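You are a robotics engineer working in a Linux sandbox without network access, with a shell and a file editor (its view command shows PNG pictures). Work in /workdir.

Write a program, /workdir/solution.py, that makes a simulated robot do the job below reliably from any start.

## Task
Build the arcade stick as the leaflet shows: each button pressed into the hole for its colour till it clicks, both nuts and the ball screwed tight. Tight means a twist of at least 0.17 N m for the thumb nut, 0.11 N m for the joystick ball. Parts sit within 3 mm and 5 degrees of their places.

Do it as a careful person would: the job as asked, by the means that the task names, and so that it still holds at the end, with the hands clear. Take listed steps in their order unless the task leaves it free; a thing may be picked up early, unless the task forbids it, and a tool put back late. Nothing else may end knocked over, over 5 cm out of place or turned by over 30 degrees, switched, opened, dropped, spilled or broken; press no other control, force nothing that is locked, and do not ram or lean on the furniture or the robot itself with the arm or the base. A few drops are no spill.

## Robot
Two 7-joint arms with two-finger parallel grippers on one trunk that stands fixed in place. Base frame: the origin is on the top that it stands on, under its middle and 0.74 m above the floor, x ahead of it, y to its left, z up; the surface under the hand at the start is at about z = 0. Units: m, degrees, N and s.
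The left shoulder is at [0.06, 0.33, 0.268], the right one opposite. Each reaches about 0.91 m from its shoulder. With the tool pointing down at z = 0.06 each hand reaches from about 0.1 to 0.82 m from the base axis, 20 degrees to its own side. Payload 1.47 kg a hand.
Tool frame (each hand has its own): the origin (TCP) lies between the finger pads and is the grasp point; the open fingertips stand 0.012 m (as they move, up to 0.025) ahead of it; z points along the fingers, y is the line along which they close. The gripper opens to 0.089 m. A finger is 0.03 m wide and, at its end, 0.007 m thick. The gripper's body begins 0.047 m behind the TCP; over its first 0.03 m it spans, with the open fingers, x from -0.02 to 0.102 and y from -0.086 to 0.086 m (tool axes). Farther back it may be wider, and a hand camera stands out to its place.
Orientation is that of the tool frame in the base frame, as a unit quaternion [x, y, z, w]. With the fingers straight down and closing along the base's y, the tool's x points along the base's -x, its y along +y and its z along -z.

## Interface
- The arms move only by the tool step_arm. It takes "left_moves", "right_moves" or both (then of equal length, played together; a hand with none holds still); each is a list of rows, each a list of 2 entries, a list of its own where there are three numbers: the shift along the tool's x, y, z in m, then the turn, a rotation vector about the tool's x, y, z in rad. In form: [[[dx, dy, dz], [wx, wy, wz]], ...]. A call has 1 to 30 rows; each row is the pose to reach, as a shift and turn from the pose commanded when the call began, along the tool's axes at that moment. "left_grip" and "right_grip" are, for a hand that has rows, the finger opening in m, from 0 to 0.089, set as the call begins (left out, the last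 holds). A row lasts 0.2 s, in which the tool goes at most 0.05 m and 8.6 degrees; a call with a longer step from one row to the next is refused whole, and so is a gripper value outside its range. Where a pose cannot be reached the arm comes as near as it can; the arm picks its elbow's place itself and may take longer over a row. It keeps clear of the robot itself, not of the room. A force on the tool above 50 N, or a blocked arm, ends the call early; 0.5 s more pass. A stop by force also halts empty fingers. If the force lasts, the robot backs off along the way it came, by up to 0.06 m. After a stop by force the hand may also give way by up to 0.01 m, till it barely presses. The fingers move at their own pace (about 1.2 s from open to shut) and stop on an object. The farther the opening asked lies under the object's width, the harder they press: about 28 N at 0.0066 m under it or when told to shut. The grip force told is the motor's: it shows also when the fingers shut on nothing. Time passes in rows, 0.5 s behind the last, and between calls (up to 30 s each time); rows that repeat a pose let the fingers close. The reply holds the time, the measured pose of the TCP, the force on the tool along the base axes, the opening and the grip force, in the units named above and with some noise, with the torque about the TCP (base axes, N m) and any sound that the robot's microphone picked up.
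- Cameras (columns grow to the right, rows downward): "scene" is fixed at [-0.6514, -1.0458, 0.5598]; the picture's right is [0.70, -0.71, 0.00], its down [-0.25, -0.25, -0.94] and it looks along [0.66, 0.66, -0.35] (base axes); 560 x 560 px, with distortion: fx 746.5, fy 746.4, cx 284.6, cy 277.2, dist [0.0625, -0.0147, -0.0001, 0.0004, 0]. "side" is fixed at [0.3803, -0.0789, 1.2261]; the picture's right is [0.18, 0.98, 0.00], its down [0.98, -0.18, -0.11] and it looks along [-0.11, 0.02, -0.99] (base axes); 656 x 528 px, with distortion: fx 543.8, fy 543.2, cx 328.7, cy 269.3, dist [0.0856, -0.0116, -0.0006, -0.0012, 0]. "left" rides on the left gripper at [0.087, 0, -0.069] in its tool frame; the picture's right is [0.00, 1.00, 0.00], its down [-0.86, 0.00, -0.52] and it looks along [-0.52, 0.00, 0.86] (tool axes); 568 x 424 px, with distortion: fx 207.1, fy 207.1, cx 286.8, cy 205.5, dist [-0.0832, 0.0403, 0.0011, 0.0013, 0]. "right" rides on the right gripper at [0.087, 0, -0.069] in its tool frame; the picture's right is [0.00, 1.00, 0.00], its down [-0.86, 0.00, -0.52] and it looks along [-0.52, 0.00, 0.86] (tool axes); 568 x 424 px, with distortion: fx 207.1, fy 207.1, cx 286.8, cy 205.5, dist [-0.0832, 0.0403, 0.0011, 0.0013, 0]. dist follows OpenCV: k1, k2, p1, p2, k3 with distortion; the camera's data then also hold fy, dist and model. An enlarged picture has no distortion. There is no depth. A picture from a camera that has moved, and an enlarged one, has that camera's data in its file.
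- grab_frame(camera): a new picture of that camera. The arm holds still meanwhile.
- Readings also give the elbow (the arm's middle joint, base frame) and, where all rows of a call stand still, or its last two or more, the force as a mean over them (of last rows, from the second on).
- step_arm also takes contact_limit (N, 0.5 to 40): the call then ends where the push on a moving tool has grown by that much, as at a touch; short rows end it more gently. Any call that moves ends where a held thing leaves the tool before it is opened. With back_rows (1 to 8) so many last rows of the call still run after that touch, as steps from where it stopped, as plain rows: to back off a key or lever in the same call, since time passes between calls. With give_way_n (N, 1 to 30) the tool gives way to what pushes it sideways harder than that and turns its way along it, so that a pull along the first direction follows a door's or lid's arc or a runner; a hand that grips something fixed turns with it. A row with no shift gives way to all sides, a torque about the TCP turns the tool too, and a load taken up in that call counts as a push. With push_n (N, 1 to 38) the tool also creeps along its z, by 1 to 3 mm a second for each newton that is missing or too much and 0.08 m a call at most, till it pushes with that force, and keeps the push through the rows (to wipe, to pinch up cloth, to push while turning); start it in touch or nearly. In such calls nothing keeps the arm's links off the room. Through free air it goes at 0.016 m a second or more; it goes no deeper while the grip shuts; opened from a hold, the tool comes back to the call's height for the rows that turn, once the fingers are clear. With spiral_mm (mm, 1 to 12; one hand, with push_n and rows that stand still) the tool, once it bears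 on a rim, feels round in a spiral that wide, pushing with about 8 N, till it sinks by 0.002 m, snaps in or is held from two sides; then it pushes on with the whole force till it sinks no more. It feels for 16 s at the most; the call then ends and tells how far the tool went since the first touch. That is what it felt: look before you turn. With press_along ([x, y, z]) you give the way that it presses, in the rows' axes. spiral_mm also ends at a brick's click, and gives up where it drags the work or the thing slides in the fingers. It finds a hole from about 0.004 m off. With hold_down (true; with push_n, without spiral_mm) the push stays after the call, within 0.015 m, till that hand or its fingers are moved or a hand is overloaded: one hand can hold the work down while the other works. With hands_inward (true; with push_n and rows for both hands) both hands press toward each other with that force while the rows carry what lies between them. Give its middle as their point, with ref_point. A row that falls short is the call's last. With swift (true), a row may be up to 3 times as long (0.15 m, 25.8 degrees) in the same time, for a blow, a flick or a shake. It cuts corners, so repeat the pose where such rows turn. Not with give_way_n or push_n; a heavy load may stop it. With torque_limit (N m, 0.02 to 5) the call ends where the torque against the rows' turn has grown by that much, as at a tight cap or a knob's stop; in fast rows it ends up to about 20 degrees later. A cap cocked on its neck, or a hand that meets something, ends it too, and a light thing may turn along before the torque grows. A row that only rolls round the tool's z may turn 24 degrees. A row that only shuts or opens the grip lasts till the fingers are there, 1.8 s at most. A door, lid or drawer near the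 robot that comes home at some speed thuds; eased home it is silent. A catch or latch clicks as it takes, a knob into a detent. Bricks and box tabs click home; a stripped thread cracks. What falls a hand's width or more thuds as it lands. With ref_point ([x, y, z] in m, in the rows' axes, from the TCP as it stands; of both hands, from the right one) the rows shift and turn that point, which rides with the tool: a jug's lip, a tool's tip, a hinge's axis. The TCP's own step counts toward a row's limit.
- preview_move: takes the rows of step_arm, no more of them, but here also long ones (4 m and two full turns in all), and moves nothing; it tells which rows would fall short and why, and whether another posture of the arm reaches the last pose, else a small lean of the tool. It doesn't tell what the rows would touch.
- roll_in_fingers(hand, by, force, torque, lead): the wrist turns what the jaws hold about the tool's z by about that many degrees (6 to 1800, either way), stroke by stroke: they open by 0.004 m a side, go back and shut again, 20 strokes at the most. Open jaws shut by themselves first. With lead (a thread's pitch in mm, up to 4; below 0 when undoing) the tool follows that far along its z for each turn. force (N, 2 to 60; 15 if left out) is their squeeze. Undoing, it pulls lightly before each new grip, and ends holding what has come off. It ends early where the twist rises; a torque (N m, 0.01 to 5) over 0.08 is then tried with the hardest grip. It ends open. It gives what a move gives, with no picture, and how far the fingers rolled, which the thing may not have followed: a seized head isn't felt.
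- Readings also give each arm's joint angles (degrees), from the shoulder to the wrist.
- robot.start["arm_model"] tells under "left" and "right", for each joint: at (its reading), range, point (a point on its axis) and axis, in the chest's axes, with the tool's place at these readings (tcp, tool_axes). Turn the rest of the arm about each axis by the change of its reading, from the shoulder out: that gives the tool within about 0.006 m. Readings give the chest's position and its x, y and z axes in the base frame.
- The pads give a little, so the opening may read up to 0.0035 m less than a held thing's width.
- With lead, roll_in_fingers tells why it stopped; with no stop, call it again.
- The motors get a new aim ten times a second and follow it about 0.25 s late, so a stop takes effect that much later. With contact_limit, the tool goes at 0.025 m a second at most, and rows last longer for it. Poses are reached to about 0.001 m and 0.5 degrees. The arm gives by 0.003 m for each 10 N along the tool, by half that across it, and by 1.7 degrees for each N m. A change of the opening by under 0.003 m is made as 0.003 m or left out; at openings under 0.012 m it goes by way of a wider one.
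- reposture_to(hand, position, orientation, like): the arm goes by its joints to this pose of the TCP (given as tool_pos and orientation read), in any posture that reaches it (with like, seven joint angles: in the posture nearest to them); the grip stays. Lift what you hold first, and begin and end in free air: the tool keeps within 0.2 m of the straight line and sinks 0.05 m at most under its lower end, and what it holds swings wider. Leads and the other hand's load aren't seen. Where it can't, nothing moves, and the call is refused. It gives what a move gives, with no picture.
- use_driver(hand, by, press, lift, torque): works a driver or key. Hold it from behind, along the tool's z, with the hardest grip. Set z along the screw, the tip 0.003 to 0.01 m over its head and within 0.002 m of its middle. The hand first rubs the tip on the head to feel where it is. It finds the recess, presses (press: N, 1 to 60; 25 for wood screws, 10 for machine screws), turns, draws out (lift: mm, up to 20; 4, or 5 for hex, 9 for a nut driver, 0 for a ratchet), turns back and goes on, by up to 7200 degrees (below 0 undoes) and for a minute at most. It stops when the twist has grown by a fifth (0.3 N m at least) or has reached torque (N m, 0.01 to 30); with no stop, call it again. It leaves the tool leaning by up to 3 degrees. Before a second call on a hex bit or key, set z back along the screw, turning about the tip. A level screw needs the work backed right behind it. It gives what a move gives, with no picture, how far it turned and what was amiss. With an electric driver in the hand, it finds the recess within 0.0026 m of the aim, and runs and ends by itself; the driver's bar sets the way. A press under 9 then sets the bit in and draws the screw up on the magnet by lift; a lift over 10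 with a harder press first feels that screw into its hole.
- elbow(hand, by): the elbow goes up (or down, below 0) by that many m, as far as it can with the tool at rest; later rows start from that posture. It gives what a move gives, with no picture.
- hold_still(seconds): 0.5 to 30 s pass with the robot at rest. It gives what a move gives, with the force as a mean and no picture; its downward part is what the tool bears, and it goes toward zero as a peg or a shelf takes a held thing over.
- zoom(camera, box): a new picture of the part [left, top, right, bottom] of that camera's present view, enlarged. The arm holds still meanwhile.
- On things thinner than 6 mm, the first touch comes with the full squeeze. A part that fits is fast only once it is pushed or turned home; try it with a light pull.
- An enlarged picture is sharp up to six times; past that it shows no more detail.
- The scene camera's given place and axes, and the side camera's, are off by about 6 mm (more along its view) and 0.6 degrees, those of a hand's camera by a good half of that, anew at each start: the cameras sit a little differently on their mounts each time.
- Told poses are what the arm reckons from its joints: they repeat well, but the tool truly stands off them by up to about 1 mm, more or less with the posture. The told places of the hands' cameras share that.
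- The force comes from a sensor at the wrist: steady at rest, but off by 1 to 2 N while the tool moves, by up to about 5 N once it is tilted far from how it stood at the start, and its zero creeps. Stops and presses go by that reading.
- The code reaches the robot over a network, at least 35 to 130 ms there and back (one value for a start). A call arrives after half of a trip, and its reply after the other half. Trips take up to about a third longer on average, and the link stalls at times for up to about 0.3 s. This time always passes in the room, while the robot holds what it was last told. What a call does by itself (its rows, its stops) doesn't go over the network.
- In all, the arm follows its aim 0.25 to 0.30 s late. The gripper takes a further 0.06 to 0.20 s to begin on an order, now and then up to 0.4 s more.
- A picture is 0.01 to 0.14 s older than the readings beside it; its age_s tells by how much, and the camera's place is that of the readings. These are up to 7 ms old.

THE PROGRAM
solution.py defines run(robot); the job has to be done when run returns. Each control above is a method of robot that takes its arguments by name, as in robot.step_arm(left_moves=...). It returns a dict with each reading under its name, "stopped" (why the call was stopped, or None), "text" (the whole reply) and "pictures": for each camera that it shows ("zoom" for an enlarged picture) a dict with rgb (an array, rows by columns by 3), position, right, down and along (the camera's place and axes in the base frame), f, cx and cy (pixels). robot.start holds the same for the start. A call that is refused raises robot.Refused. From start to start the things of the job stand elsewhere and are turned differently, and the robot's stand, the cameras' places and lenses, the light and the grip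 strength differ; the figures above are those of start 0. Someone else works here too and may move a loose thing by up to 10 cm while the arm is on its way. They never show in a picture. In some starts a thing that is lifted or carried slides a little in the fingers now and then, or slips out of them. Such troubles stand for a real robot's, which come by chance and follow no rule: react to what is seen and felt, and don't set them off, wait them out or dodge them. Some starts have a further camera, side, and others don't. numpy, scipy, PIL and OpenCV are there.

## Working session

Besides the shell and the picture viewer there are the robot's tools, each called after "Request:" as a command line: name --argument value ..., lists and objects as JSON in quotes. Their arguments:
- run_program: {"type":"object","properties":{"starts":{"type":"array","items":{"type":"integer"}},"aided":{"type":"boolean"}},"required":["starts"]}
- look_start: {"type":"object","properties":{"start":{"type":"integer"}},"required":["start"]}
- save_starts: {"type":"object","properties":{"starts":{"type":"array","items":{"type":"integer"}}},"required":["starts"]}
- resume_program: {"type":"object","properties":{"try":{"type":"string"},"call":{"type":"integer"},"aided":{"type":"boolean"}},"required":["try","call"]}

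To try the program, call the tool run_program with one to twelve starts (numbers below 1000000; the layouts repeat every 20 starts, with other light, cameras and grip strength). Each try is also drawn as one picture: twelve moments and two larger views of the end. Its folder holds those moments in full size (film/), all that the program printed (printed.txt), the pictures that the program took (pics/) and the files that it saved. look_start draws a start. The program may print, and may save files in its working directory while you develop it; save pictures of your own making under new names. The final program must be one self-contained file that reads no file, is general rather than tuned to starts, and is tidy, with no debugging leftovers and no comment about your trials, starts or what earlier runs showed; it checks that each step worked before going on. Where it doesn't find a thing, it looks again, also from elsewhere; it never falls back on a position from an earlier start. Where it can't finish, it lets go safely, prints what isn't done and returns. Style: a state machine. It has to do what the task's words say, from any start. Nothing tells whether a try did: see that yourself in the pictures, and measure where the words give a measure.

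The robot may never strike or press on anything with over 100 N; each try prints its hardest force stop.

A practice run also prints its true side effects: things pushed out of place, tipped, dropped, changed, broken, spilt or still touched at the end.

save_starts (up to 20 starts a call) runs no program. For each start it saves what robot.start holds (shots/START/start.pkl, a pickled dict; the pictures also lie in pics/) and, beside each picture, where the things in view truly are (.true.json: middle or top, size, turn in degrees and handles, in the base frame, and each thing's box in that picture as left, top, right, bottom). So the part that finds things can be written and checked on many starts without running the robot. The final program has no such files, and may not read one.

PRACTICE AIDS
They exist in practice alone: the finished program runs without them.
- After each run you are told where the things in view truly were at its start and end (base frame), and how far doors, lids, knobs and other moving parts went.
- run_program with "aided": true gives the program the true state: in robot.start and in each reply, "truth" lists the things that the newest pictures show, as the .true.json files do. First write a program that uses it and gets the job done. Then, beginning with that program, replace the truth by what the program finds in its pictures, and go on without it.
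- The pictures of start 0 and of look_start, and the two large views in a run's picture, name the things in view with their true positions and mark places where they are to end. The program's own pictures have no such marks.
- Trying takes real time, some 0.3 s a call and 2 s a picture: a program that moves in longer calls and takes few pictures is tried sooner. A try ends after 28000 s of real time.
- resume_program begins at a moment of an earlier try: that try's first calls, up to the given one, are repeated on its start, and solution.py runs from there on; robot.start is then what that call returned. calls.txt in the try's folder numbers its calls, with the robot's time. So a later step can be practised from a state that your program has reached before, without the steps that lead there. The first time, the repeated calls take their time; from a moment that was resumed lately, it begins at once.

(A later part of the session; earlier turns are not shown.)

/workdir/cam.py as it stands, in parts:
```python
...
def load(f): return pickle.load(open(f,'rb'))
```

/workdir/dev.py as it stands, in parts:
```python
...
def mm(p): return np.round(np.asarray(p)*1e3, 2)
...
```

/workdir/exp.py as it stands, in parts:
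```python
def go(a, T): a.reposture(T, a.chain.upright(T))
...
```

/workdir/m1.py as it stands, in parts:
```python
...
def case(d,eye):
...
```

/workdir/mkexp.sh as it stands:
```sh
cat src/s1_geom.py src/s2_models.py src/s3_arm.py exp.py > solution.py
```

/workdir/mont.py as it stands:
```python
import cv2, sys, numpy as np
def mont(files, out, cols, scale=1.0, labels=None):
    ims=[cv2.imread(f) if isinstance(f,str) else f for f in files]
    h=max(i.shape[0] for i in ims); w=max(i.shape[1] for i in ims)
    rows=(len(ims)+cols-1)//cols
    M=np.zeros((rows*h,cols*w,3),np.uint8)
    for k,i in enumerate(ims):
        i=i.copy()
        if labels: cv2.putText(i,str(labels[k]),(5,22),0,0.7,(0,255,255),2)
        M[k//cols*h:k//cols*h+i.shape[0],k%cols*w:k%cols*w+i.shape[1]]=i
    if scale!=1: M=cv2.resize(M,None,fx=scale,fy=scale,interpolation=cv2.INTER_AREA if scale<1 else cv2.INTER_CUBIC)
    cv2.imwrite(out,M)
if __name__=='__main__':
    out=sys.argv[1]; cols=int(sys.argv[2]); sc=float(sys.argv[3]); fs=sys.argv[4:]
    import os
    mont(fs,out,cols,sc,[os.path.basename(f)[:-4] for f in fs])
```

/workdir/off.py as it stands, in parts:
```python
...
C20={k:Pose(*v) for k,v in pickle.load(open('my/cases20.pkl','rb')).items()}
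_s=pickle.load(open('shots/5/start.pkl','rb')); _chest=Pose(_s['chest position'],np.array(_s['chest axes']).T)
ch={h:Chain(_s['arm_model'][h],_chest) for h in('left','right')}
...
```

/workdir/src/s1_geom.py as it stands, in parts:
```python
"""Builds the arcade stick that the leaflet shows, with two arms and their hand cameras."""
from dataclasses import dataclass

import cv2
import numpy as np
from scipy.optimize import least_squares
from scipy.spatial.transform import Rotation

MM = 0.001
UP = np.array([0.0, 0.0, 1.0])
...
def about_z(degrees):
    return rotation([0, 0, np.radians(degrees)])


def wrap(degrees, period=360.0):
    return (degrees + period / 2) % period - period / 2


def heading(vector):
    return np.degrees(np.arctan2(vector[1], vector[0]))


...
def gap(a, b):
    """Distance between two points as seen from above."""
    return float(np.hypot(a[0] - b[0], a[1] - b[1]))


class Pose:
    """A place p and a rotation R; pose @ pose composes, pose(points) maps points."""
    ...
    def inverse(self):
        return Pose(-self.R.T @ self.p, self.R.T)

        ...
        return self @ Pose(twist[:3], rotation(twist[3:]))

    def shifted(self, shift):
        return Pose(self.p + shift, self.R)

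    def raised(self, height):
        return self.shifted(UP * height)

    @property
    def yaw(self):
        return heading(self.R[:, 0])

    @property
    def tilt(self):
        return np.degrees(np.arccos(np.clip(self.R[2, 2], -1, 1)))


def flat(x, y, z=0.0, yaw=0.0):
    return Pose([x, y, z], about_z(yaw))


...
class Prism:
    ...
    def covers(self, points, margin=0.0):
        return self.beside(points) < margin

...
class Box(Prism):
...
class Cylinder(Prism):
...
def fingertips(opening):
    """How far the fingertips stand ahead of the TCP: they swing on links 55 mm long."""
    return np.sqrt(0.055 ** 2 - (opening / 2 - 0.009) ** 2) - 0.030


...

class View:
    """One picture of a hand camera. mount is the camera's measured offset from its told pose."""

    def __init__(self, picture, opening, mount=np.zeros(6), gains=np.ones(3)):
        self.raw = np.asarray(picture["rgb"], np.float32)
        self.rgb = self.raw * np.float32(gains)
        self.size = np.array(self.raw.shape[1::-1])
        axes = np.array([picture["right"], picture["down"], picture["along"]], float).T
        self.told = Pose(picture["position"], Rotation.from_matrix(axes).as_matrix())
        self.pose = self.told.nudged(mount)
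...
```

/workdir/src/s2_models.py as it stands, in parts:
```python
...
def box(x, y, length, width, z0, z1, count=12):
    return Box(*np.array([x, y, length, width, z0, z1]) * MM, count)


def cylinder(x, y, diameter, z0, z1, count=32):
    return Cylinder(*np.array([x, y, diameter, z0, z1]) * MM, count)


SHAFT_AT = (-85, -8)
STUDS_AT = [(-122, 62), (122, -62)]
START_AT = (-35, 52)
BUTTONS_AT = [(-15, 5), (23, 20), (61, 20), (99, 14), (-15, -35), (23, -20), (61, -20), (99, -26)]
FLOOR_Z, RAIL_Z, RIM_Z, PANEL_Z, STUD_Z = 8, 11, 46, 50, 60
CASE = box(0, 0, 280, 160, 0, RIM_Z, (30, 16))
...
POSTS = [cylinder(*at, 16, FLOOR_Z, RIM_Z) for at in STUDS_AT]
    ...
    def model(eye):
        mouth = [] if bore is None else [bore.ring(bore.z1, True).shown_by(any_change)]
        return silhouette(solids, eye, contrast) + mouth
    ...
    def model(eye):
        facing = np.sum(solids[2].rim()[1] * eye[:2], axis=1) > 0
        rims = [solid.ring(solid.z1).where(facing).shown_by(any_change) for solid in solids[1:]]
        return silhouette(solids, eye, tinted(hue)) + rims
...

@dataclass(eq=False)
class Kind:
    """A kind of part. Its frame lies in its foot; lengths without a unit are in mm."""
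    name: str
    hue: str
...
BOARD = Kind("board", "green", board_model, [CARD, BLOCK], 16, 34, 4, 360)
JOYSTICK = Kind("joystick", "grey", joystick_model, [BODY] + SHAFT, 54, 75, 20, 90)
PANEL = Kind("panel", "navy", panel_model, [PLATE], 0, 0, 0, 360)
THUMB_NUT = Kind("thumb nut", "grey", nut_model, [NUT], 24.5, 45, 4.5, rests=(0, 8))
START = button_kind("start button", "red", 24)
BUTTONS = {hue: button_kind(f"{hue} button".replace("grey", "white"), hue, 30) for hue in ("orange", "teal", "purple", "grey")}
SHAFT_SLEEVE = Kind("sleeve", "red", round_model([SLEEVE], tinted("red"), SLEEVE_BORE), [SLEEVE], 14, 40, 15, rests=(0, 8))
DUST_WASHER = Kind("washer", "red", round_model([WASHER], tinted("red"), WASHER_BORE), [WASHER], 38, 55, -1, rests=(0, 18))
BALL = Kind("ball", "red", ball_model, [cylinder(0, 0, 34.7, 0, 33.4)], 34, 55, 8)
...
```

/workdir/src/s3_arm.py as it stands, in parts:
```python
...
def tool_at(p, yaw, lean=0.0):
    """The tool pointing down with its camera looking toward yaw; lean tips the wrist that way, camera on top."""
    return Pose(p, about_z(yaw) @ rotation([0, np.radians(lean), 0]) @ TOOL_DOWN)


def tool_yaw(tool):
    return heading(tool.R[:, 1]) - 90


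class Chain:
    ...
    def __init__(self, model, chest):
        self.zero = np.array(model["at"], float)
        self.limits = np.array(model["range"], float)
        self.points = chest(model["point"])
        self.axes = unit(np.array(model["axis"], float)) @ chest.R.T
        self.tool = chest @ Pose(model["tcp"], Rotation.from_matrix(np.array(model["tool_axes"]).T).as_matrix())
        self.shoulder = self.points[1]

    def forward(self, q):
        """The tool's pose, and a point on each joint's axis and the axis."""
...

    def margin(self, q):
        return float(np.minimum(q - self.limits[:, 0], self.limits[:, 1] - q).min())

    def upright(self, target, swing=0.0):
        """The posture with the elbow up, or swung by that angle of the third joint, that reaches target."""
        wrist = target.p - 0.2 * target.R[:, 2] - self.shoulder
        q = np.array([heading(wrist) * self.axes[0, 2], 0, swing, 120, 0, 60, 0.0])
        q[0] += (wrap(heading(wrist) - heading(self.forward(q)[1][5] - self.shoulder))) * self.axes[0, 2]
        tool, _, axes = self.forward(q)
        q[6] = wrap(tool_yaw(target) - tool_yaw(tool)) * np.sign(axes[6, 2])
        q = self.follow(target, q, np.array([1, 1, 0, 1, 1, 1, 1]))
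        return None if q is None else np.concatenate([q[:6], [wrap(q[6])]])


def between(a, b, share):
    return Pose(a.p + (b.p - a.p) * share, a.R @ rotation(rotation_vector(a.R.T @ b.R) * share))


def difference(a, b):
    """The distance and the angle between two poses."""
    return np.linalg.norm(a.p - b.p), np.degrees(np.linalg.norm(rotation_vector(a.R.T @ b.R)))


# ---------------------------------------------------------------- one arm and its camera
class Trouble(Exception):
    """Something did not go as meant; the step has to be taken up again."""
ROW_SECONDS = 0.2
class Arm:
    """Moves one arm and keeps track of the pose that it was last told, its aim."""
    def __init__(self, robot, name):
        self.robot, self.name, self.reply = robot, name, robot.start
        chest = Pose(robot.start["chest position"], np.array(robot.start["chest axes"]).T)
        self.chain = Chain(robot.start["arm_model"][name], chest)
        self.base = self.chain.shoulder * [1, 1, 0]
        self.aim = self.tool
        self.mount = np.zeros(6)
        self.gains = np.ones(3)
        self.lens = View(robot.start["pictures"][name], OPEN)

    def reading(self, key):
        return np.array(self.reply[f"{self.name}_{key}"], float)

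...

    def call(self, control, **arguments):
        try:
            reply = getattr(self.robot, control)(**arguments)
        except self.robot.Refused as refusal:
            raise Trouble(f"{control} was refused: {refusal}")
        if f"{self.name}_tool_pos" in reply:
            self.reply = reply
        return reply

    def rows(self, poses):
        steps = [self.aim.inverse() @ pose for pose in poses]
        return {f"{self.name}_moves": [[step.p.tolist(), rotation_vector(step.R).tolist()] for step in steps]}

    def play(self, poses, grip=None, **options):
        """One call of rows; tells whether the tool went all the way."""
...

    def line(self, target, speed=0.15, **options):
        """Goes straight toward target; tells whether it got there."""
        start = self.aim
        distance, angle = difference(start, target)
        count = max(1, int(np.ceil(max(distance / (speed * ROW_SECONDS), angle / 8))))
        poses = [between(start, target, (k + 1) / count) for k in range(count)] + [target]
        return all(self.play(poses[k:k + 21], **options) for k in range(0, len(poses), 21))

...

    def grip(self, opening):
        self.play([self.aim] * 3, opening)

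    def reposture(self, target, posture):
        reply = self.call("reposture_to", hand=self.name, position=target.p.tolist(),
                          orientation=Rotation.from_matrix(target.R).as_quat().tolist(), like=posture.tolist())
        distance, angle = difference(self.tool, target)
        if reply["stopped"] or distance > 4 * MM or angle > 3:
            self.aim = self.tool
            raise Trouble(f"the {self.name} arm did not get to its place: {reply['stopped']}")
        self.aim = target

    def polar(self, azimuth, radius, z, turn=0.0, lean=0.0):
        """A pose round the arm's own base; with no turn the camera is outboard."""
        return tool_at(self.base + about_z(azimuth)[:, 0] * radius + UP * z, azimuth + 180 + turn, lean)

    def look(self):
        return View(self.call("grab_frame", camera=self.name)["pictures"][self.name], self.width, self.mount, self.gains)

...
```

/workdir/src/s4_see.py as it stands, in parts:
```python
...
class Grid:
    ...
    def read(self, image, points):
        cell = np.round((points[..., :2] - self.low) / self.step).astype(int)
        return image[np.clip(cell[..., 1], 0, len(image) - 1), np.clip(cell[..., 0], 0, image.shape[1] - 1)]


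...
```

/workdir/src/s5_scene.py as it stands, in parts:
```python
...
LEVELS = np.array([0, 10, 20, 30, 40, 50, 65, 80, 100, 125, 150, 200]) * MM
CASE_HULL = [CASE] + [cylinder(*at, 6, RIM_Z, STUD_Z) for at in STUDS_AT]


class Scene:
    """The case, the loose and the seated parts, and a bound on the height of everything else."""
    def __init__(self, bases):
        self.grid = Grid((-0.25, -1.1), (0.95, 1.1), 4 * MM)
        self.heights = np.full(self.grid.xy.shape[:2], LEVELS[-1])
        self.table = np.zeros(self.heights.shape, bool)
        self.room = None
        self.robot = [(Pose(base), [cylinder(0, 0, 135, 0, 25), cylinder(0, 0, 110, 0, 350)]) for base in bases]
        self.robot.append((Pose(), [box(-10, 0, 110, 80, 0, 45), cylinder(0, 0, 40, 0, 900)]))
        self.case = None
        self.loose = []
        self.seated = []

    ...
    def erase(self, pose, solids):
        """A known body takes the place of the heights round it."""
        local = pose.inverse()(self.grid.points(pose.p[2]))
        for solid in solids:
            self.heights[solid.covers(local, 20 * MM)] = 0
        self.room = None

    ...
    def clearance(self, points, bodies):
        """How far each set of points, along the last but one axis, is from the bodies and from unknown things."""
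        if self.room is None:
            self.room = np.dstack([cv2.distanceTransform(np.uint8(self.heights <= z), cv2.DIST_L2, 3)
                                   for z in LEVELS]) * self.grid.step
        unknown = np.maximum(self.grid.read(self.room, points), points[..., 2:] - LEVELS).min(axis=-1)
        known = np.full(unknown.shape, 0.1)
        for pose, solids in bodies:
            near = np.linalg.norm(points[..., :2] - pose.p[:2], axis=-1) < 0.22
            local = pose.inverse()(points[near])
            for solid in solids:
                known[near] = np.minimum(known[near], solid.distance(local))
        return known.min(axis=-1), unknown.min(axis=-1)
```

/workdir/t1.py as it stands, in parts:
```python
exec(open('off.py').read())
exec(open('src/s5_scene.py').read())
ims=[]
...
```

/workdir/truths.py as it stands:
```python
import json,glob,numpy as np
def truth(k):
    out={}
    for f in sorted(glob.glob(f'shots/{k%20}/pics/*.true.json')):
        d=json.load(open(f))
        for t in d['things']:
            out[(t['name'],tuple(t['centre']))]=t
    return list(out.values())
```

```bash
cd /workdir; python3 - <<'E'
s=open('src/s1_geom.py').read()
s=s.replace('''class View:
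''','''def gripper_skin(opening):
    """Points on the fingers, their links, the body, the camera and the wrist, in the tool frame."""
    tip = fingertips(opening)
    solids = [Box(0, 0, 0.078, 0.112, -0.12, -0.047, (4, 5)), Box(0.081, 0, 0.042, 0.096, -0.08, -0.047, (3, 7)),
              Box(0.05, 0, 0.07, 0.04, -0.055, -0.047, (5, 2)), Cylinder(0, 0, 0.1, -0.2, -0.13, 10)]
    for side in (1, -1):
        solids.append(Box(0, side * (opening / 2 + 3.5 * MM), 31 * MM, 7 * MM, tip - 38 * MM, tip, (6, 2)))
        solids.append(Box(0, side * (opening / 2 + 11 * MM), 18 * MM, 8 * MM, tip - 38 * MM, tip - 12 * MM, (3, 1)))
        solids.append(Box(0, side * (opening / 2 + 22 * MM), 28 * MM, 44 * MM, tip - 50 * MM, tip - 38 * MM, (3, 4)))
    return np.concatenate([solid.skin() for solid in solids])


class View:
''')
open('src/s1_geom.py','w').write(s)

s=open('src/s3_arm.py').read()
old=s[s.index('    def line(self, target'):s.index('    def grip(self')]
new='''    def glide(self, path, speed=0.15, **options):
        """Goes straight from pose to pose; tells whether it got to the last."""
        poses = []
        for start, end in zip([self.aim] + path, path):
            distance, angle = difference(start, end)
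            count = max(1, int(np.ceil(max(distance / (speed * ROW_SECONDS), angle / 8.2))))
            poses += [between(start, end, (k + 1) / count) for k in range(count)]
        poses.append(path[-1])
        return all(self.play(poses[k:k + 21], **options) for k in range(0, len(poses), 21))

    def move(self, *path, **options):
        if not self.glide(list(path), **options):
            raise Trouble(f"the {self.name} hand was stopped short: {self.reply['stopped'] or 'out of reach'}")

    def feel(self, target, force):
        """Goes slowly toward target till it is there or touches something; tells whether it got there."""
        return self.glide([target], contact_limit=force)

    def can_follow(self, path):
        picked = np.unique(np.linspace(0, len(path) - 1, 30).round().astype(int))
        return "fall short" not in self.call("preview_move", **self.rows([path[k] for k in picked]))["text"]

'''
s=s.replace(old,new)
s=s.replace('''    def look(self):
''','''    def bearing(self, tool):
        """The azimuth, radius and turn of a pose round the arm's own base."""
        azimuth = heading(tool.p - self.base)
        return azimuth, gap(tool.p, self.base), wrap(tool_yaw(tool) - azimuth - 180)

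    def look(self):
''')
s=s.replace('''    def reposture(self, target, posture):
        reply =''','''    def reposture(self, target):
        posture = self.chain.upright(target)
        if posture is None:
            raise Trouble(f"the {self.name} arm has no posture for its place")
        reply =''')
s=s.replace('''    def call(self, control''','''    @property
    def holds(self):
        return self.width > 5 * MM and self.reading("finger_force") > 8

    def call(self, control''')
s=s.replace('''    def margin(self, q):
        return float(np.minimum(q - self.limits[:, 0], self.limits[:, 1] - q).min())

''','')
s=s.replace('''        self.limits = np.array(model["range"], float)
''','')
s=s.replace('''        self.aim = self.tool
        self.mount = np.zeros(6)
''','''        self.aim = self.tool
        self.parked = False
        self.mount = np.zeros(6)
''')
open('src/s3_arm.py','w').write(s)

s=open('src/s5_scene.py').read()
s=s.replace('''[cylinder(0, 0, 135, 0, 25), cylinder(0, 0, 110, 0, 350)]) for base in bases]
        self.robot.append((Pose(), [box(-10, 0, 110, 80, 0, 45), cylinder(0, 0, 40, 0, 900)]))
''','''ARM_BASE) for base in bases] + [(Pose(), POLE)]
''')
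s=s.replace('''CASE_HULL =''','''ARM_BASE = [cylinder(0, 0, 130, 0, 15), cylinder(0, 0, 100, 0, 350), box(-75, 0, 70, 70, 0, 70)]
POLE = [cylinder(0, 0, 110, 0, 15), box(-30, 0, 130, 60, 0, 70), cylinder(0, 0, 40, 0, 900)]
CASE_HULL =''')
s=s.replace('''np.uint8(self.heights <= z), cv2.DIST_L2, 3)
                                   for z in LEVELS])''','''np.uint8(self.heights < z), cv2.DIST_L2, 3)
                                   for z in LEVELS[1:]])''')
s=s.replace("points[..., 2:] - LEVELS).min","points[..., 2:] - LEVELS[1:]).min")
s=s.replace('''        self.case = None
        self.loose''','''        for body in self.robot:
            self.erase(*body)
        self.case = None
        self.loose''')
s+='''
    def free_places(self, radius):
        """Places on the bare table with that much room round them, and how much more they have."""
        free = self.table & (self.heights == 0)
        for pose, solids in self.bodies():
            local = pose.inverse()(self.grid.points(pose.p[2]))
            for solid in solids:
                free &= ~solid.covers(local)
        room = cv2.distanceTransform(np.uint8(free), cv2.DIST_L2, 3)[::5, ::5] * self.grid.step - radius
        return self.grid.points()[::5, ::5][room > 0], room[room > 0]
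'''
open('src/s5_scene.py','w').write(s)
E
cat > src/s6_plan.py <<'E'


# ---------------------------------------------------------------- which arm takes a part how, and by which way

PANEL_HOLE_PAIRS = [((-15, 5), (61, -20)), ((-15, 5), (23, -20)), ((-15, 5), (-15, -35)), ((-15, -35), (23, 20))]
RELAY_COST = 3.0
THREAD_STROKE = 160


@dataclass
class Grasp:
    """The tool's pose in the part's frame, and the fingers' opening round the part and on it."""
    tool: Pose
    opening: float
    width: float
    cost: float = 0.0
    can_seat: bool = True


@dataclass
class Move:
    arm: Arm
    grasp: Grasp
    start: Pose
    goal: Pose
    cost: float
    seats: bool = True


def grasps(kind):
    if kind is PANEL:
        for pair in PANEL_HOLE_PAIRS:
            for a, b in (np.array(pair) * MM, np.array(pair[::-1]) * MM):
                span = gap(a, b)
                corner = tool_at([*(a + b) / 2, -10.5 * MM], heading(b - a) + 90, 45)
                yield Grasp(corner @ Pose([15 * MM, 0, -fingertips(span - 30 * MM)]), span - 9 * MM, span - 22 * MM,
                            0.02 / span)
        return
    width, opening = kind.width * MM, kind.opening * MM
    for yaw in (0, 180) if kind is BOARD else (0,):
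        for lean in (0, -20, 25):
            tips = max(kind.tips, 0.3 * abs(lean) + (4 if kind is BOARD else 1)) if lean else kind.tips
            tool = tool_at(UP * tips * MM, yaw, lean) @ Pose([0, 0, -fingertips(width)])
            yield Grasp(tool, opening, width, 0.5 * bool(lean), not lean)
    if kind is BOARD:
        for yaw in (90, 270):
            yield Grasp(tool_at(UP * (kind.tips * MM + fingertips(32 * MM)), yaw), 50 * MM, 32 * MM, 0.5)


def ramp(value, scale):
    return max(0.0, value / scale) ** 2


class Planner:
    def __init__(self, arms, scene):
        self.arms, self.scene = arms, scene
        self.failed = []

    def other(self, arm):
        return next(other for other in self.arms if other is not arm)

    def distance_cost(self, arm, point):
        radius, apart = gap(point, arm.base), gap(point, self.other(arm).base)
        return ramp(0.22 - radius, 0.04) + ramp(radius - 0.55, 0.06) + ramp(0.26 - apart, 0.035)

    def strain(self, arm, tool):
        """How awkward a pose is for an arm."""
        wrist = tool([0, 0, -0.2])
        cost = self.distance_cost(arm, wrist)
        q = None if cost > 12 else arm.chain.upright(tool.raised(40 * MM))
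        if q is None or np.abs(q[[4, 6]]).max() > 168:
            return np.inf
        tried = [difference(tool, pose) for who, pose in self.failed if who is arm]
        return cost + (q[6] / 150) ** 4 + sum(4.0 for distance, angle in tried if distance < 25 * MM and angle < 20)

    def best_turn(self, arm, kind, grasp, pose, bodies, turn=None):
        """The cost and the best of the poses that are the same to the part; turn is the hand's wanted turn."""
        poses = [pose @ flat(0, 0, 0, yaw) for yaw in range(0, 360, kind.symmetry)]
        tools = [pose @ grasp.tool for pose in poses]
        skin = gripper_skin(grasp.opening)
        known, unknown = self.scene.clearance(np.array([tool(skin) for tool in tools]), bodies)
        costs = 4 * np.exp(-known / (3 * MM)) + 4 * np.exp(-unknown / (12 * MM))
        if turn is not None:
            costs += [((arm.bearing(tool)[2] - turn) / 20) ** 2 for tool in tools]
        best = (np.inf, pose)
        for k in np.argsort(costs):
            if costs[k] < best[0]:
                best = min(best, (costs[k] + self.strain(arm, tools[k]), poses[k]), key=lambda entry: entry[0])
        return best

    def moves(self, part, goal, seats, arms):
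        """The ways of bringing a part to goal in one grip."""
        kind, bodies = part.kind, self.scene.bodies(but=part)
        for arm in arms:
            for grasp in grasps(kind):
                if seats and not grasp.can_seat:
                    continue
                first, start = self.best_turn(arm, kind, grasp, part.pose, bodies)
                if np.isfinite(first):
                    slim = Grasp(grasp.tool, release_opening(kind, grasp), grasp.width)
                    turn = THREAD_STROKE / 2 if seats and kind in TIGHT else None
                    second, end = self.best_turn(arm, kind, slim, goal, bodies, turn)
                    swing = abs(wrap(end.yaw - start.yaw)) / 200 * (kind is PANEL)
                    yield Move(arm, grasp, start, end, first + second + swing + grasp.cost, seats)

    def rest_for(self, part, arm, then):
        """A free place where arm can put the part down and then can take it up."""
        size = np.linalg.norm(part.kind.skin()[:, :2], axis=1).max()
        places, room = self.scene.free_places(size + 20 * MM)
        costs = [self.distance_cost(arm, place) + self.distance_cost(then, place) + ramp(0.05 - spare, 0.03)
                 + gap(place, part.pose.p) + gap(place, self.scene.case.p) for place, spare in zip(places, room)]
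        return flat(*places[np.argmin(costs)], self.scene.case.yaw) if costs else None

    def plan(self, part, seat):
        """The best next move for a part on its way to its seat."""
        options = list(self.moves(part, seat, True, self.arms))
        if part.kind is not PANEL and min((move.cost for move in options), default=np.inf) > RELAY_COST:
            then = min(self.arms, key=lambda arm: self.distance_cost(arm, seat.p))
            for arm in self.arms:
                rest = self.rest_for(part, arm, then)
                if rest is None:
                    continue
                moved = Part(part.kind, rest)
                onward = min((move.cost for move in self.moves(moved, seat, True, [then])), default=np.inf)
                for move in self.moves(part, rest, False, [arm]):
                    move.cost += RELAY_COST + onward
                    options.append(move)
        return min((move for move in options if np.isfinite(move.cost)), key=lambda move: move.cost, default=None)

    def route(self, arm, start, end, skin, bodies):
        """Poses that lead round the arm's base from start to end, with these points clear of everything."""
        direct = self.raised(self.sweep(arm, start, end, 0.0, 1.0), skin, bodies)
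        detour = self.raised(self.sweep(arm, start, end, 0.26, 0.40), skin, bodies)
        peaks = [max(pose.p[2] for pose in path) for path in (direct, detour)]
        return (direct if peaks[0] < peaks[1] + 30 * MM else detour) + [end]

    def sweep(self, arm, start, end, inner, outer):
        """In or out to a ring between these radii, round it, and on to end."""
        (azimuth0, radius0, turn0), (azimuth1, radius1, turn1) = arm.bearing(start), arm.bearing(end)
        postures = [arm.chain.upright(pose) for pose in (start, end)]
        if all(q is not None for q in postures):
            roll = (postures[1][6] - postures[0][6]) * np.sign(arm.chain.forward(postures[0])[2][6, 2])
            turn1 = turn0 + roll + wrap(turn1 - turn0 - roll)
        leans = [Pose(R=about_z(-tool_yaw(pose)) @ pose.R) for pose in (start, end)]
        ring0, ring1 = np.clip([radius0, radius1], inner, outer)
        knots = np.array([[azimuth0, radius0, turn0, 0], [azimuth0, ring0, turn0, 0],
                          [azimuth1, ring1, turn1, 1], [azimuth1, radius1, turn1, 1]])
        poses = [start]
        for a, b in zip(knots, knots[1:]):
            change = np.abs(b - a)
            count = int(np.ceil(max(change[0] / 3, change[1] / 0.025, (change[0] + change[2]) / 8, 3 * change[3])))
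            for azimuth, radius, turn, share in np.linspace(a, b, count + 1)[1:]:
                place = arm.polar(azimuth, radius, start.p[2] + (end.p[2] - start.p[2]) * share).p
                poses.append(Pose(place, about_z(azimuth + 180 + turn) @ between(*leans, share).R))
        return poses

    def raised(self, poses, skin, bodies):
        """The poses, lifted over all that is in the way and over any loose part that may have been moved there."""
        points = np.array([pose(skin) for pose in poses])
        floor = max((part.skin()[:, 2].max() for part in self.scene.loose), default=0.0) + 10 * MM
        lift = np.maximum(floor - points[..., 2].min(axis=1), 0)
        blocked = np.ones(len(poses), bool)
        for _ in range(14):
            known, unknown = self.scene.clearance(points[blocked] + (lift[blocked, None] * UP)[:, None], bodies)
            blocked[blocked] = (known < 12 * MM) | (unknown < 15 * MM)
            if not blocked.any():
                break
            lift[blocked] += 10 * MM
        heights = np.array([pose.p[2] for pose in poses]) + lift
        apart = np.maximum(np.abs(np.arange(len(poses))[:, None] - np.arange(len(poses))) - 1, 0)
        heights = (heights - 15 * MM * apart).max(axis=1)
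        return [pose.raised(height - pose.p[2]) for pose, height in zip(poses, heights)]
E
python3 - <<'E'
s=open('/workdir/src/s6_plan.py').read()
s=s.replace('''def ramp(''','''def release_opening(kind, grasp):
    """Just wide enough to let go."""
    return grasp.opening - 3 * MM if kind is PANEL else grasp.width + (12 if kind in (BOARD, JOYSTICK) else 7) * MM


def ramp(''')
open('/workdir/src/s6_plan.py','w').write(s)
s=open('/workdir/src/s2_models.py').read()
s=s.replace('''

@dataclass(eq=False)
class Part:''','''TIGHT = {THUMB_NUT: 0.25, BALL: 0.17}  # N m, half as much again as the least that is tight


@dataclass(eq=False)
class Part:''')
s+='''

def seat(kind, at, z):
    """A part in its place, in the case's frame."""
    return Part(kind, Pose(np.array([*at, z]) * MM))


def leaflet_steps(hues):
    """All parts in their seats, in the leaflet's order."""
    return ([seat(BOARD, (40, 0), RAIL_Z), seat(JOYSTICK, SHAFT_AT, FLOOR_Z), seat(PANEL, (0, 0), PANEL_Z)]
            + [seat(THUMB_NUT, at, PANEL_Z) for at in STUDS_AT]
            + [seat(START, START_AT, PANEL_Z - 21)]
            + [seat(BUTTONS[hue], at, PANEL_Z - 21) for hue, at in zip(hues, BUTTONS_AT)]
            + [seat(SHAFT_SLEEVE, SHAFT_AT, 44.5), seat(DUST_WASHER, SHAFT_AT, PANEL_Z), seat(BALL, SHAFT_AT, 78)])
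'''
open('/workdir/src/s2_models.py','w').write(s)
E
cat > t3.py <<'E'
exec(open('off.py').read())
import time,sys
class FakeRobot: start=pickle.load(open('shots/5/start.pkl','rb'))
NAMES={'circuit board':BOARD,'joystick unit':JOYSTICK,'button panel':PANEL,'shaft sleeve':SHAFT_SLEEVE,'dust washer':DUST_WASHER,'thumb nut':THUMB_NUT,'start button':START,
 **{f'{h} arcade button':BUTTONS[h.replace('white','grey')] for h in('orange','teal','purple','white')}}
def world(k):
    arms=[Arm(FakeRobot,h) for h in('left','right')]; sc=Scene([a.base for a in arms]); sc.case=C20[k]
    xy=sc.grid.xy; cy=sc.case.p[1]; sc.heights[:]=0; sc.table=(xy[...,0]>-.06)&(np.abs(xy[...,1]-cy)<.7)&(xy[...,0]<.8)
    leaf=(xy[...,0]>sc.case.p[0]+.3)&(np.abs(xy[...,1]-cy+.04)<.21); sc.heights[leaf]=.2
    for t in truth(k):
        kind=NAMES[t['name']]; z=t['foot_top_z'][1] if kind is PANEL else .01 if kind is BOARD else t['foot_top_z'][0]
        sc.loose.append(Part(kind,flat(*t['centre'][:2],z,t['yaw'])))
    return arms,sc,Planner(arms,sc)
if __name__=='__main__':
  for k in map(int,sys.argv[1:]):
    arms,sc,pl=world(k); t0=time.time(); out=[]
    for step in leaflet_steps(['orange','teal','grey','purple','teal','purple','orange','grey'])[:-1]:
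        s=''
        for n in range(3):
            c=[(pl.plan(p,sc.case@step.pose),p) for p in sc.loose if p.kind is step.kind]; c=[x for x in c if x[0]]
            if not c: s+='NONE'; break
            m,p=min(c,key=lambda x:x[0].cost); T0,T1=m.start@m.grasp.tool,m.goal@m.grasp.tool
            s+=f"{m.arm.name[0]}{'' if m.seats else '*'}{m.cost:.0f}"+(f"[{m.arm.bearing(T0)[2]:.0f},{m.arm.bearing(T1)[2]:.0f},w{m.grasp.width*1e3:.0f}]" if p.kind is PANEL else '')+('/' if not m.grasp.can_seat else '')
            if m.seats: sc.loose.remove(p); break
            p.pose=m.goal
        sc.seated.append(step); out.append(step.kind.name[:3]+':'+s)
    print(k,f'{time.time()-t0:.0f}s',*out,flush=True)
E
python3 t3.py 0 1 2 3 4 5 6 7 8 9 > my/o1.txt & python3 t3.py 10 11 12 13 14 15 16 17 18 19 > my/o2.txt; wait; cat my/o1.txt my/o2.txt
```

```text
0 9s boa:l1556 joy:r705 pan:r19[72,115,w58] thu:r1 thu:r1 sta:r1 ora:r1 tea:l1 whi:l1 pur:r1 tea:r1 pur:r6 ora:r3 whi:r5 sle:r1 was:r4
1 14s boa:l1556 joy:l706 pan:l32[-15,93,w45] thu:l1 thu:r1 sta:l1 ora:r2 tea:l1 whi:l1 pur:r1 tea:l3 pur:l*6/l2 ora:r*6/l3 whi:l5 sle:l4 was:l6
2 7s boa:l1556 joy:l707 pan:l26[-68,6,w58] thu:l1 thu:l2 sta:l1 ora:l1 tea:l1 whi:l1 pur:r1 tea:l*4/l1 pur:l3 ora:l3 whi:r3 sle:l1 was:l6
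3 12s boa:l1556 joy:l706 pan:l29[20,93,w45] thu:l1 thu:l1 sta:l3 ora:r3 tea:l1 whi:r1 pur:r1 tea:r*4l1 pur:r3 ora:r5 whi:r*7/r3 sle:l2 was:l6
4 14s boa:l1557 joy:l705 pan:l26[-66,6,w58] thu:l1 thu:l5 sta:l3 ora:l1 tea:l1 whi:l1 pur:r1 tea:l1 pur:r3 ora:r3 whi:r5 sle:r*3l0 was:l4
5 13s boa:l1556 joy:r705 pan:r19[79,114,w58] thu:r2 thu:r4 sta:l1 ora:r1 tea:r1 whi:r1 pur:r1 tea:r*6/r1 pur:r4 ora:r*6/r3 whi:r*7/r3 sle:r3 was:r4
6 12s boa:l1556 joy:l707 pan:l33[-10,93,w45] thu:l4 thu:l5 sta:l2 ora:l1 tea:l1 whi:r1 pur:r1 tea:l*6/l1 pur:l2 ora:l3 whi:l4 sle:l1 was:l6
7 7s boa:l1556 joy:l705 pan:l24[-41,35,w58] thu:r1 thu:r1 sta:r1 ora:r2 tea:l1 whi:r1 pur:r1 tea:l1 pur:r3 ora:r4 whi:r3 sle:r1 was:r4
8 12s boa:l1556 joy:l705 pan:l19[-81,23,w58] thu:l1 thu:l5 sta:l2 ora:l1 tea:l1 whi:r1 pur:r1 tea:r*4/l1 pur:r5 ora:r3 whi:l3 sle:l1 was:r5
9 10s boa:r1556 joy:r705 pan:l24[-90,-57,w45] thu:r1 thu:r2 sta:r1 ora:r1 tea:r1 whi:r1 pur:r1 tea:r*5/r1 pur:r*7/r2 ora:r*7/r3 whi:r3 sle:r0 was:r4
10 11s boa:l1556 joy:l706 pan:NONE thu:l1 thu:l2 sta:l1 ora:l1 tea:r1 whi:r2 pur:r1 tea:l1 pur:r*7/l2 ora:r3 whi:l*7/l3 sle:l2 was:l5
11 12s boa:r1556 joy:r706 pan:r19[84,133,w58] thu:r1 thu:r9 sta:r1 ora:r1 tea:r1 whi:r1 pur:r1 tea:r2 pur:r3 ora:r8 whi:r7 sle:r1 was:r4
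12 7s boa:l1556 joy:l707 pan:l25[-140,-81,w45] thu:l1 thu:r1 sta:r1 ora:r1 tea:l1 whi:r1 pur:l1 tea:r4 pur:r2 ora:r3 whi:r3 sle:l1 was:r4
13 11s boa:l1556 joy:l705 pan:l19[-61,23,w58] thu:l1 thu:r1 sta:l1 ora:r1 tea:l1 whi:r1 pur:r1 tea:r1 pur:r6 ora:l3 whi:r4 sle:l1 was:r5
14 6s boa:l1556 joy:l706 pan:l25[-58,6,w58] thu:l1 thu:l1 sta:l1 ora:l3 tea:l1 whi:l1 pur:r1 tea:l1 pur:l2 ora:r3 whi:l3 sle:l1 was:l5
15 11s boa:l1558 joy:l705 pan:l26[-56,6,w58] thu:l1 thu:r1 sta:l2 ora:l1 tea:l1 whi:l1 pur:l2 tea:l1 pur:r5 ora:l5 whi:l4 sle:r*3l0 was:l5
16 11s boa:l1556 joy:l705 pan:l22[-50,23,w58] thu:l3 thu:r1 sta:l1 ora:l1 tea:r1 whi:r3 pur:l1 tea:r1 pur:l2 ora:l6 whi:l*7/l3 sle:l1 was:r5
17 12s boa:l1556 joy:l705 pan:l19[-61,23,w58] thu:l*5/l1 thu:r*6/l1 sta:l1 ora:r1 tea:l1 whi:r1 pur:r1 tea:l1 pur:r2 ora:l3 whi:r7 sle:l0 was:r5
18 9s boa:l1556 joy:l705 pan:l21[-41,23,w58] thu:l1 thu:r1 sta:l2 ora:r1 tea:r1 whi:r3 pur:r1 tea:l1 pur:r4 ora:r3 whi:r*7/r3 sle:r7 was:r5
19 11s boa:l1556 joy:l706 pan:l20[-50,23,w58] thu:l1 thu:r1 sta:r*5/l1 ora:r1 tea:r1 whi:l1 pur:r1 tea:r4 pur:r2 ora:r3 whi:r5 sle:l0 was:r5
```

```bash
cd /workdir; python3 - <<'E'
s=open('src/s5_scene.py').read()
s=s.replace('''CASE_HULL = [CASE] + [cylinder(*at, 6, RIM_Z, STUD_Z) for at in STUDS_AT]
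''','''CASE_HULL = ([box(0, 0, 280, 160, 0, FLOOR_Z)] + POSTS + [cylinder(*at, 6, RIM_Z, STUD_Z) for at in STUDS_AT]
             + [box(137 * side, 0, 6, 160, 0, RIM_Z) for side in (1, -1)]
             + [box(0, 77 * side, 280, 6, 0, RIM_Z) for side in (1, -1)])
''')
open('src/s5_scene.py','w').write(s)
E
cat > t1.py <<'E'
__name__='x'; exec(open('t3.py').read())
for k in range(20):
    arms,sc,pl=world(k); steps=leaflet_steps(['orange']*8); out=[]
    for step in steps[:2]:
        p=[p for p in sc.loose if p.kind is step.kind][0]; m=pl.plan(p,sc.case@step.pose); out.append(f'{m.arm.name[0]}{m.seats:d} {m.cost:.1f}'); sc.loose.remove(p); sc.seated.append(step)
    p=[p for p in sc.loose if p.kind is PANEL][0]
    ms=sorted(pl.moves(p,sc.case@steps[2].pose,True,arms),key=lambda m:m.cost)
    print(k,*out,'|',*[f"{m.arm.name[0]} w{m.grasp.width*1e3:.0f} y{tool_yaw(m.grasp.tool):.0f} c{m.cost:.1f} q7 {m.arm.chain.upright(m.start@m.grasp.tool)[6]:.0f},{m.arm.chain.upright(m.goal@m.grasp.tool)[6]:.0f};" for m in ms[:3] if np.isfinite(m.cost)])
    if k==10:
        a=arms[0]
        for g in grasps(PANEL):
            for P in (p.pose,sc.case@steps[2].pose):
                T=P@g.tool; q=a.chain.upright(T); print('  ',round(g.width*1e3),round(tool_yaw(g.tool)),None if q is None else q.round(),mm(gap(T([0,0,-.2]),a.base)),mm(sc.clearance(T(gripper_skin(g.opening)),sc.bodies(p))[0]))
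E
python3 t1.py
```

```text
0 l1 0.8 r1 0.2 | r w23 y57 c2.2 q7 -119,-150; r w18 y0 c2.5 q7 -1,-145; r w58 y72 c2.7 q7 -123,-155;
1 l1 0.5 l1 0.9 | l w18 y0 c7.3 q7 159,164; l w45 y-35 c9.2 q7 -160,156;
2 l1 0.8 l1 1.6 | l w18 y0 c2.4 q7 154,159; l w45 y-35 c3.7 q7 7,151; l w18 y-180 c4.4 q7 -167,-151;
3 l1 0.5 l1 0.8 | l w18 y0 c2.8 q7 152,164; l w18 y-180 c5.2 q7 -165,-145; l w45 y-35 c6.9 q7 157,156;
4 l1 0.5 l1 0.3 | l w18 y0 c2.6 q7 153,159; l w18 y-180 c4.4 q7 -167,-151; l w45 y-35 c5.1 q7 10,151;
5 l1 0.9 r1 0.1 | r w18 y0 c1.3 q7 4,-143; r w23 y57 c2.0 q7 -131,-154; r w58 y72 c2.0 q7 -134,-159;
6 l1 0.5 l1 1.7 | l w18 y0 c7.1 q7 154,164; l w45 y-35 c10.8 q7 -32,156;
7 l1 0.4 l1 0.1 | l w23 y-123 c3.4 q7 -155,156; l w18 y-180 c4.1 q7 -167,-144; l w18 y0 c4.4 q7 153,163;
8 l1 0.5 l1 0.2 | l w58 y-108 c2.8 q7 -157,150; l w18 y0 c5.1 q7 157,162; l w45 y-35 c7.5 q7 -26,153;
9 r1 0.6 r1 0.1 | r w18 y0 c1.4 q7 -0,-149; l w45 y-215 c2.4 q7 -156,-120; r w23 y57 c2.6 q7 -142,-164;
10 l1 0.4 l1 0.9 |
   58 72 [-24.   2.   0. 156. -34.  62. 163.] 289.2 71.83
   58 72 [  31.   12.    0.  137.    9.   76. -173.] 378.44 17.68
   58 -108 [ -92.  -10.    0.  170.   53.   55. -158.] 223.3 62.34
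   58 -108 [ 34. -63.   0. 199. -92.  11. 103.] 115.51 17.68
   23 57 [-23.  -2.   0. 161. -45.  58. 159.] 268.01 71.17
   23 57 [  35.   11.    0.  137.    1.   77. -179.] 374.79 15.09
   23 -123 [ -89.   -1.    0.  159.   43.   59. -160.] 277.11 100.0
   23 -123 [ 26. -57.   0. 213. -15. -22.   8.] 78.52 -5.82
   18 0 [ -46.  -31.    0.  187. -112.   31.  147.] 129.24 33.9
   18 0 [ 58.   1.   0. 150. -24.  70. 164.] 316.27 21.25
   18 -180 [ -72.   15.    0.  137.   12.   73. -172.] 379.46 100.0
   18 -180 [ -10.  -30.    0.  181.   57.   56. -145.] 178.11 2.84
   45 -215 [-55.  15.   0. 137.  -1.  73. 179.] 376.37 100.0
   45 -215 [   2.   -8.    0.  162.   42.   62. -155.] 266.84 5.32
   45 -35 [-50. -73.   0. 218.  12. -10. -10.] 81.42 -3.3
   45 -35 [ 70.  -6.   0. 160. -40.  63. 156.] 274.04 16.61
11 r1 0.8 r1 0.6 | r w18 y0 c2.3 q7 2,-141; r w23 y57 c2.3 q7 -138,-161; r w58 y72 c2.4 q7 -141,-166;
12 l1 0.4 l1 1.5 | l w18 y0 c2.8 q7 157,163; l w45 y-215 c3.4 q7 -169,-148; l w23 y-123 c3.7 q7 -150,10;
13 l1 0.7 l1 0.4 | l w58 y-108 c2.5 q7 -154,150; l w18 y0 c2.6 q7 152,162; l w18 y-180 c4.1 q7 -166,-145;
14 l1 0.7 l1 0.6 | l w18 y0 c2.5 q7 152,159; l w18 y-180 c4.4 q7 -165,-151; l w45 y-35 c5.2 q7 39,151;
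15 l1 1.4 l1 0.2 | l w18 y0 c2.5 q7 152,159; l w18 y-180 c4.4 q7 -164,-151; l w45 y-35 c4.8 q7 41,151;
16 l1 0.5 l1 0.2 | l w18 y-180 c4.1 q7 -167,-145; l w18 y0 c4.3 q7 150,162; l w58 y-108 c5.2 q7 -150,150;
17 l1 1.0 l1 0.1 | l w58 y-108 c2.5 q7 -154,150; l w18 y0 c2.5 q7 152,162; l w18 y-180 c4.1 q7 -166,-145;
18 l1 1.0 l1 0.1 | l w18 y0 c2.6 q7 154,162; l w18 y-180 c4.0 q7 -163,-145; l w58 y-108 c4.2 q7 -151,150;
19 l1 0.5 l1 0.8 | l w18 y0 c2.9 q7 152,162; l w58 y-108 c3.5 q7 -152,150; l w18 y-180 c4.1 q7 -165,-145;
```

```bash
cd /workdir; python3 - <<'E'
s=open('src/s3_arm.py').read()
s=s.replace('''        self.zero = np.array(model["at"], float)
''','''        self.zero = np.array(model["at"], float)
        self.limits = np.array(model["range"], float) + np.outer([8, 8, 8, 2, 8, 8, 8], [1, -1])
''')
s=s.replace('''    def upright(self, target, swing=0.0):
        """The posture with the elbow up, or swung by that angle of the third joint, that reaches target."""''','''    def swung(self, target, swing):
        """The posture that reaches target with the elbow swung from upright by that angle, or None."""''')
s=s.replace('''        return None if q is None else np.concatenate([q[:6], [wrap(q[6])]])
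''','''        return None if q is None else np.concatenate([q[:6], [wrap(q[6])]])

    def posture(self, target, swing=0):
        """A posture well within the joints' ranges; the elbow swings aside where it would be bent too far."""
        for swing in (swing, 45, -45, 80, -80):
            q = self.swung(target, swing)
            if q is not None and np.all((self.limits[:, 0] < q) & (q < self.limits[:, 1])):
                return q
            if q is None or q[3] < self.limits[3, 1] - 10:
                break
        return None
''')
s=s.replace('''    def reposture(self, target):
        posture = self.chain.upright(target)
        if posture is None:''','''    def reposture(self, target, posture=None):
        posture = self.chain.posture(target) if posture is None else posture
        if posture is None:''')
open('src/s3_arm.py','w').write(s)

s=open('src/s6_plan.py').read()
s=s.replace('''    can_seat: bool = True
''','''    can_seat: bool = True
    swing: float = 0.0
''')
s=s.replace('''                yield Grasp(corner @ Pose([15 * MM, 0, -fingertips(span - 30 * MM)]), span - 9 * MM, span - 22 * MM,
                            0.02 / span)
''','''                tool = corner @ Pose([15 * MM, 0, -fingertips(span - 30 * MM)])
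                for swing in (0, 30, -30, 60, -60):
                    yield Grasp(tool, span - 9 * MM, span - 22 * MM, 0.05 / span + abs(swing) / 60, True, swing)
''')
s=s.replace("def strain(self, arm, tool):","def strain(self, arm, tool, swing):")
s=s.replace('''arm.chain.upright(tool.raised(40 * MM))
        if q is None or np.abs(q[[4, 6]]).max() > 168:''','''arm.chain.posture(tool, swing)
        if q is None:''')
s=s.replace("self.strain(arm, tools[k])","self.strain(arm, tools[k], grasp.swing)")
s=s.replace('''                    slim = Grasp(grasp.tool, release_opening(kind, grasp), grasp.width)
''','''                    slim = replace(grasp, opening=release_opening(kind, grasp))
''')
s=s.replace('''                    swing = abs(wrap(end.yaw - start.yaw)) / 200 * (kind is PANEL)
                    yield Move(arm, grasp, start, end, first + second + swing + grasp.cost, seats)
''','''                    if np.isfinite(second) and (kind is not PANEL or self.same_posture(arm, grasp, start, end)):
                        yield Move(arm, grasp, start, end, first + second + grasp.cost, seats)

    @staticmethod
    def same_posture(arm, grasp, start, end):
        """Whether the wrist needn't turn over between the two."""
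        a, b = (arm.chain.posture(pose @ grasp.tool, grasp.swing) for pose in (start, end))
        return abs(a[2] - b[2]) < 20 and abs(a[4] - b[4]) < 130 and abs(a[6] - b[6]) < 170
''')
old=s[s.index("        postures = [arm.chain.upright"):s.index("        leans = [")]
s=s.replace(old,'''        if start.R[2, 2] > -0.8:
            turn1 = turn0 + azimuth0 - azimuth1 + wrap(tool_yaw(end) - tool_yaw(start))
''')
s=s.replace('''"""In or out to a ring between these radii, round it, and on to end."""''','''"""In or out to a ring between these radii, round it, and on to end; a leaning tool turns the short way."""''')
open('src/s6_plan.py','w').write(s)
s=open('src/s1_geom.py').read()
s=s.replace("from dataclasses import dataclass\n","from dataclasses import dataclass, replace\nfrom enum import Enum, auto\n").replace("from scipy.optimize import least_squares\n","")
open('src/s1_geom.py','w').write(s)
s=open('off.py').read()
open('off.py','w').write('from scipy.optimize import least_squares\n'+s)
E
cat > t1.py <<'E'
__name__='x'; exec(open('t3.py').read())
for k in range(20):
    arms,sc,pl=world(k); steps=leaflet_steps(['orange']*8); out=[]
    sc.loose=[p for p in sc.loose if p.kind not in(BOARD,JOYSTICK)]; sc.seated=steps[:2]
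    p=[p for p in sc.loose if p.kind is PANEL][0]
    ms=sorted(pl.moves(p,sc.case@steps[2].pose,True,arms),key=lambda m:m.cost)
    f=lambda m,P:m.arm.chain.posture(P@m.grasp.tool,m.grasp.swing)[6]
    print(k,*[f"{m.arm.name[0]} w{m.grasp.width*1e3:.0f} y{tool_yaw(m.grasp.tool):.0f} s{m.grasp.swing} c{m.cost:.1f} q7 {f(m,m.start):.0f},{f(m,m.goal):.0f};" for m in ms[:3] if np.isfinite(m.cost)])
a=arms[1]
for r in (.2,.18,.167,.15,.128,.11):
    T=a.polar(3,r,.078,80); print(r,[(s,None if (q:=a.chain.swung(T,s)) is None else q.round().tolist()) for s in (0,45,80)])
E
python3 t1.py
```

```text
0 r w23 y57 s0 c2.9 q7 -119,-150; r w58 y72 s0 c3.1 q7 -123,-155; r w23 y57 s30 c3.2 q7 -108,-145;
1 l w23 y57 s-60 c4.9 q7 160,166; l w45 y-215 s60 c5.2 q7 -163,-163; l w18 y-180 s30 c7.0 q7 -166,-154;
2 l w18 y0 s0 c3.7 q7 154,159; l w58 y72 s-60 c3.8 q7 141,163; l w18 y0 s-30 c4.1 q7 151,159;
3 l w18 y0 s0 c3.9 q7 152,164; l w18 y0 s30 c4.4 q7 151,165; l w18 y0 s-30 c4.4 q7 153,164;
4 l w18 y0 s0 c3.9 q7 153,159; l w58 y72 s-60 c3.9 q7 144,163; l w23 y57 s-60 c4.2 q7 146,157;
5 r w18 y0 s0 c2.3 q7 4,-143; r w58 y72 s0 c2.5 q7 -134,-159; r w58 y72 s30 c2.8 q7 -124,-155;
6 l w23 y57 s-60 c4.9 q7 160,166; l w45 y-215 s60 c5.2 q7 -161,-163; l w18 y-180 s30 c7.0 q7 -165,-154;
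7 l w23 y-123 s30 c4.2 q7 -160,-2; l w45 y-215 s60 c4.5 q7 -161,-140; l w23 y57 s-60 c4.9 q7 163,162;
8 l w58 y72 s-60 c4.2 q7 154,166; l w23 y57 s-60 c4.5 q7 155,158; l w45 y-215 s60 c4.7 q7 -159,-150;
9 r w18 y0 s0 c2.2 q7 -0,-149; r w18 y0 s-30 c2.6 q7 18,-144; r w18 y0 s30 c2.8 q7 -18,-153;
10 l w23 y57 s-60 c5.0 q7 161,166; l w45 y-215 s60 c5.1 q7 -161,-163; l w18 y-180 s30 c7.0 q7 -165,-154;
11 r w58 y72 s0 c2.9 q7 -141,-166; l w45 y-215 s0 c3.1 q7 -157,-128; r w23 y57 s0 c3.2 q7 -138,-161;
12 l w18 y0 s0 c3.8 q7 157,163; l w18 y0 s-30 c4.2 q7 160,155; l w45 y-215 s30 c4.3 q7 -164,-147;
13 l w18 y0 s0 c3.8 q7 152,162; l w58 y72 s-60 c4.0 q7 144,166; l w18 y0 s-30 c4.1 q7 151,157;
14 l w18 y0 s0 c3.7 q7 152,159; l w58 y72 s-60 c3.9 q7 144,163; l w18 y0 s-30 c4.1 q7 152,159;
15 l w18 y0 s0 c3.6 q7 152,159; l w58 y72 s-60 c3.8 q7 141,163; l w18 y0 s-30 c4.1 q7 152,159;
16 l w58 y72 s-60 c4.4 q7 159,166; l w45 y-215 s60 c4.7 q7 -158,-150; l w23 y57 s-60 c4.7 q7 160,158;
17 l w18 y0 s0 c3.7 q7 152,162; l w58 y72 s-60 c4.0 q7 143,166; l w18 y0 s-30 c4.0 q7 151,157;
18 l w18 y0 s0 c3.7 q7 154,162; l w58 y72 s-60 c4.1 q7 148,166; l w18 y0 s-30 c4.1 q7 155,157;
19 l w18 y0 s0 c4.1 q7 152,162; l w58 y72 s-60 c4.2 q7 151,166; l w23 y57 s-60 c4.4 q7 152,158;
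0.2 [(0, [3.0, -46.0, 0.0, 181.0, 0.0, 46.0, -80.0]), (45, [-28.0, -55.0, 45.0, 178.0, 44.0, 57.0, -109.0]), (80, None)]
0.18 [(0, [3.0, -56.0, 0.0, 184.0, 0.0, 52.0, -80.0]), (45, [-25.0, -65.0, 45.0, 181.0, 45.0, 64.0, -109.0]), (80, None)]
0.167 [(0, [3.0, -63.0, 0.0, 186.0, 0.0, 57.0, -80.0]), (45, [-23.0, -72.0, 45.0, 184.0, 46.0, 70.0, -109.0]), (80, None)]
0.15 [(0, [3.0, -76.0, 0.0, 189.0, 0.0, 66.0, -80.0]), (45, [-19.0, -84.0, 45.0, 187.0, 46.0, 79.0, -107.0]), (80, None)]
0.128 [(0, [3.0, -97.0, 0.0, 193.0, 0.0, 84.0, -80.0]), (45, [-13.0, -102.0, 45.0, 191.0, 44.0, 94.0, -104.0]), (80, [-46.0, -152.0, 80.0, 184.0, 73.0, 151.0, -136.0])]
0.11 [(0, [3.0, -120.0, 0.0, 196.0, 0.0, 104.0, -80.0]), (45, [-6.0, -121.0, 45.0, 194.0, 40.0, 110.0, -100.0]), (80, [-35.0, -152.0, 80.0, 187.0, 68.0, 150.0, -132.0])]
```

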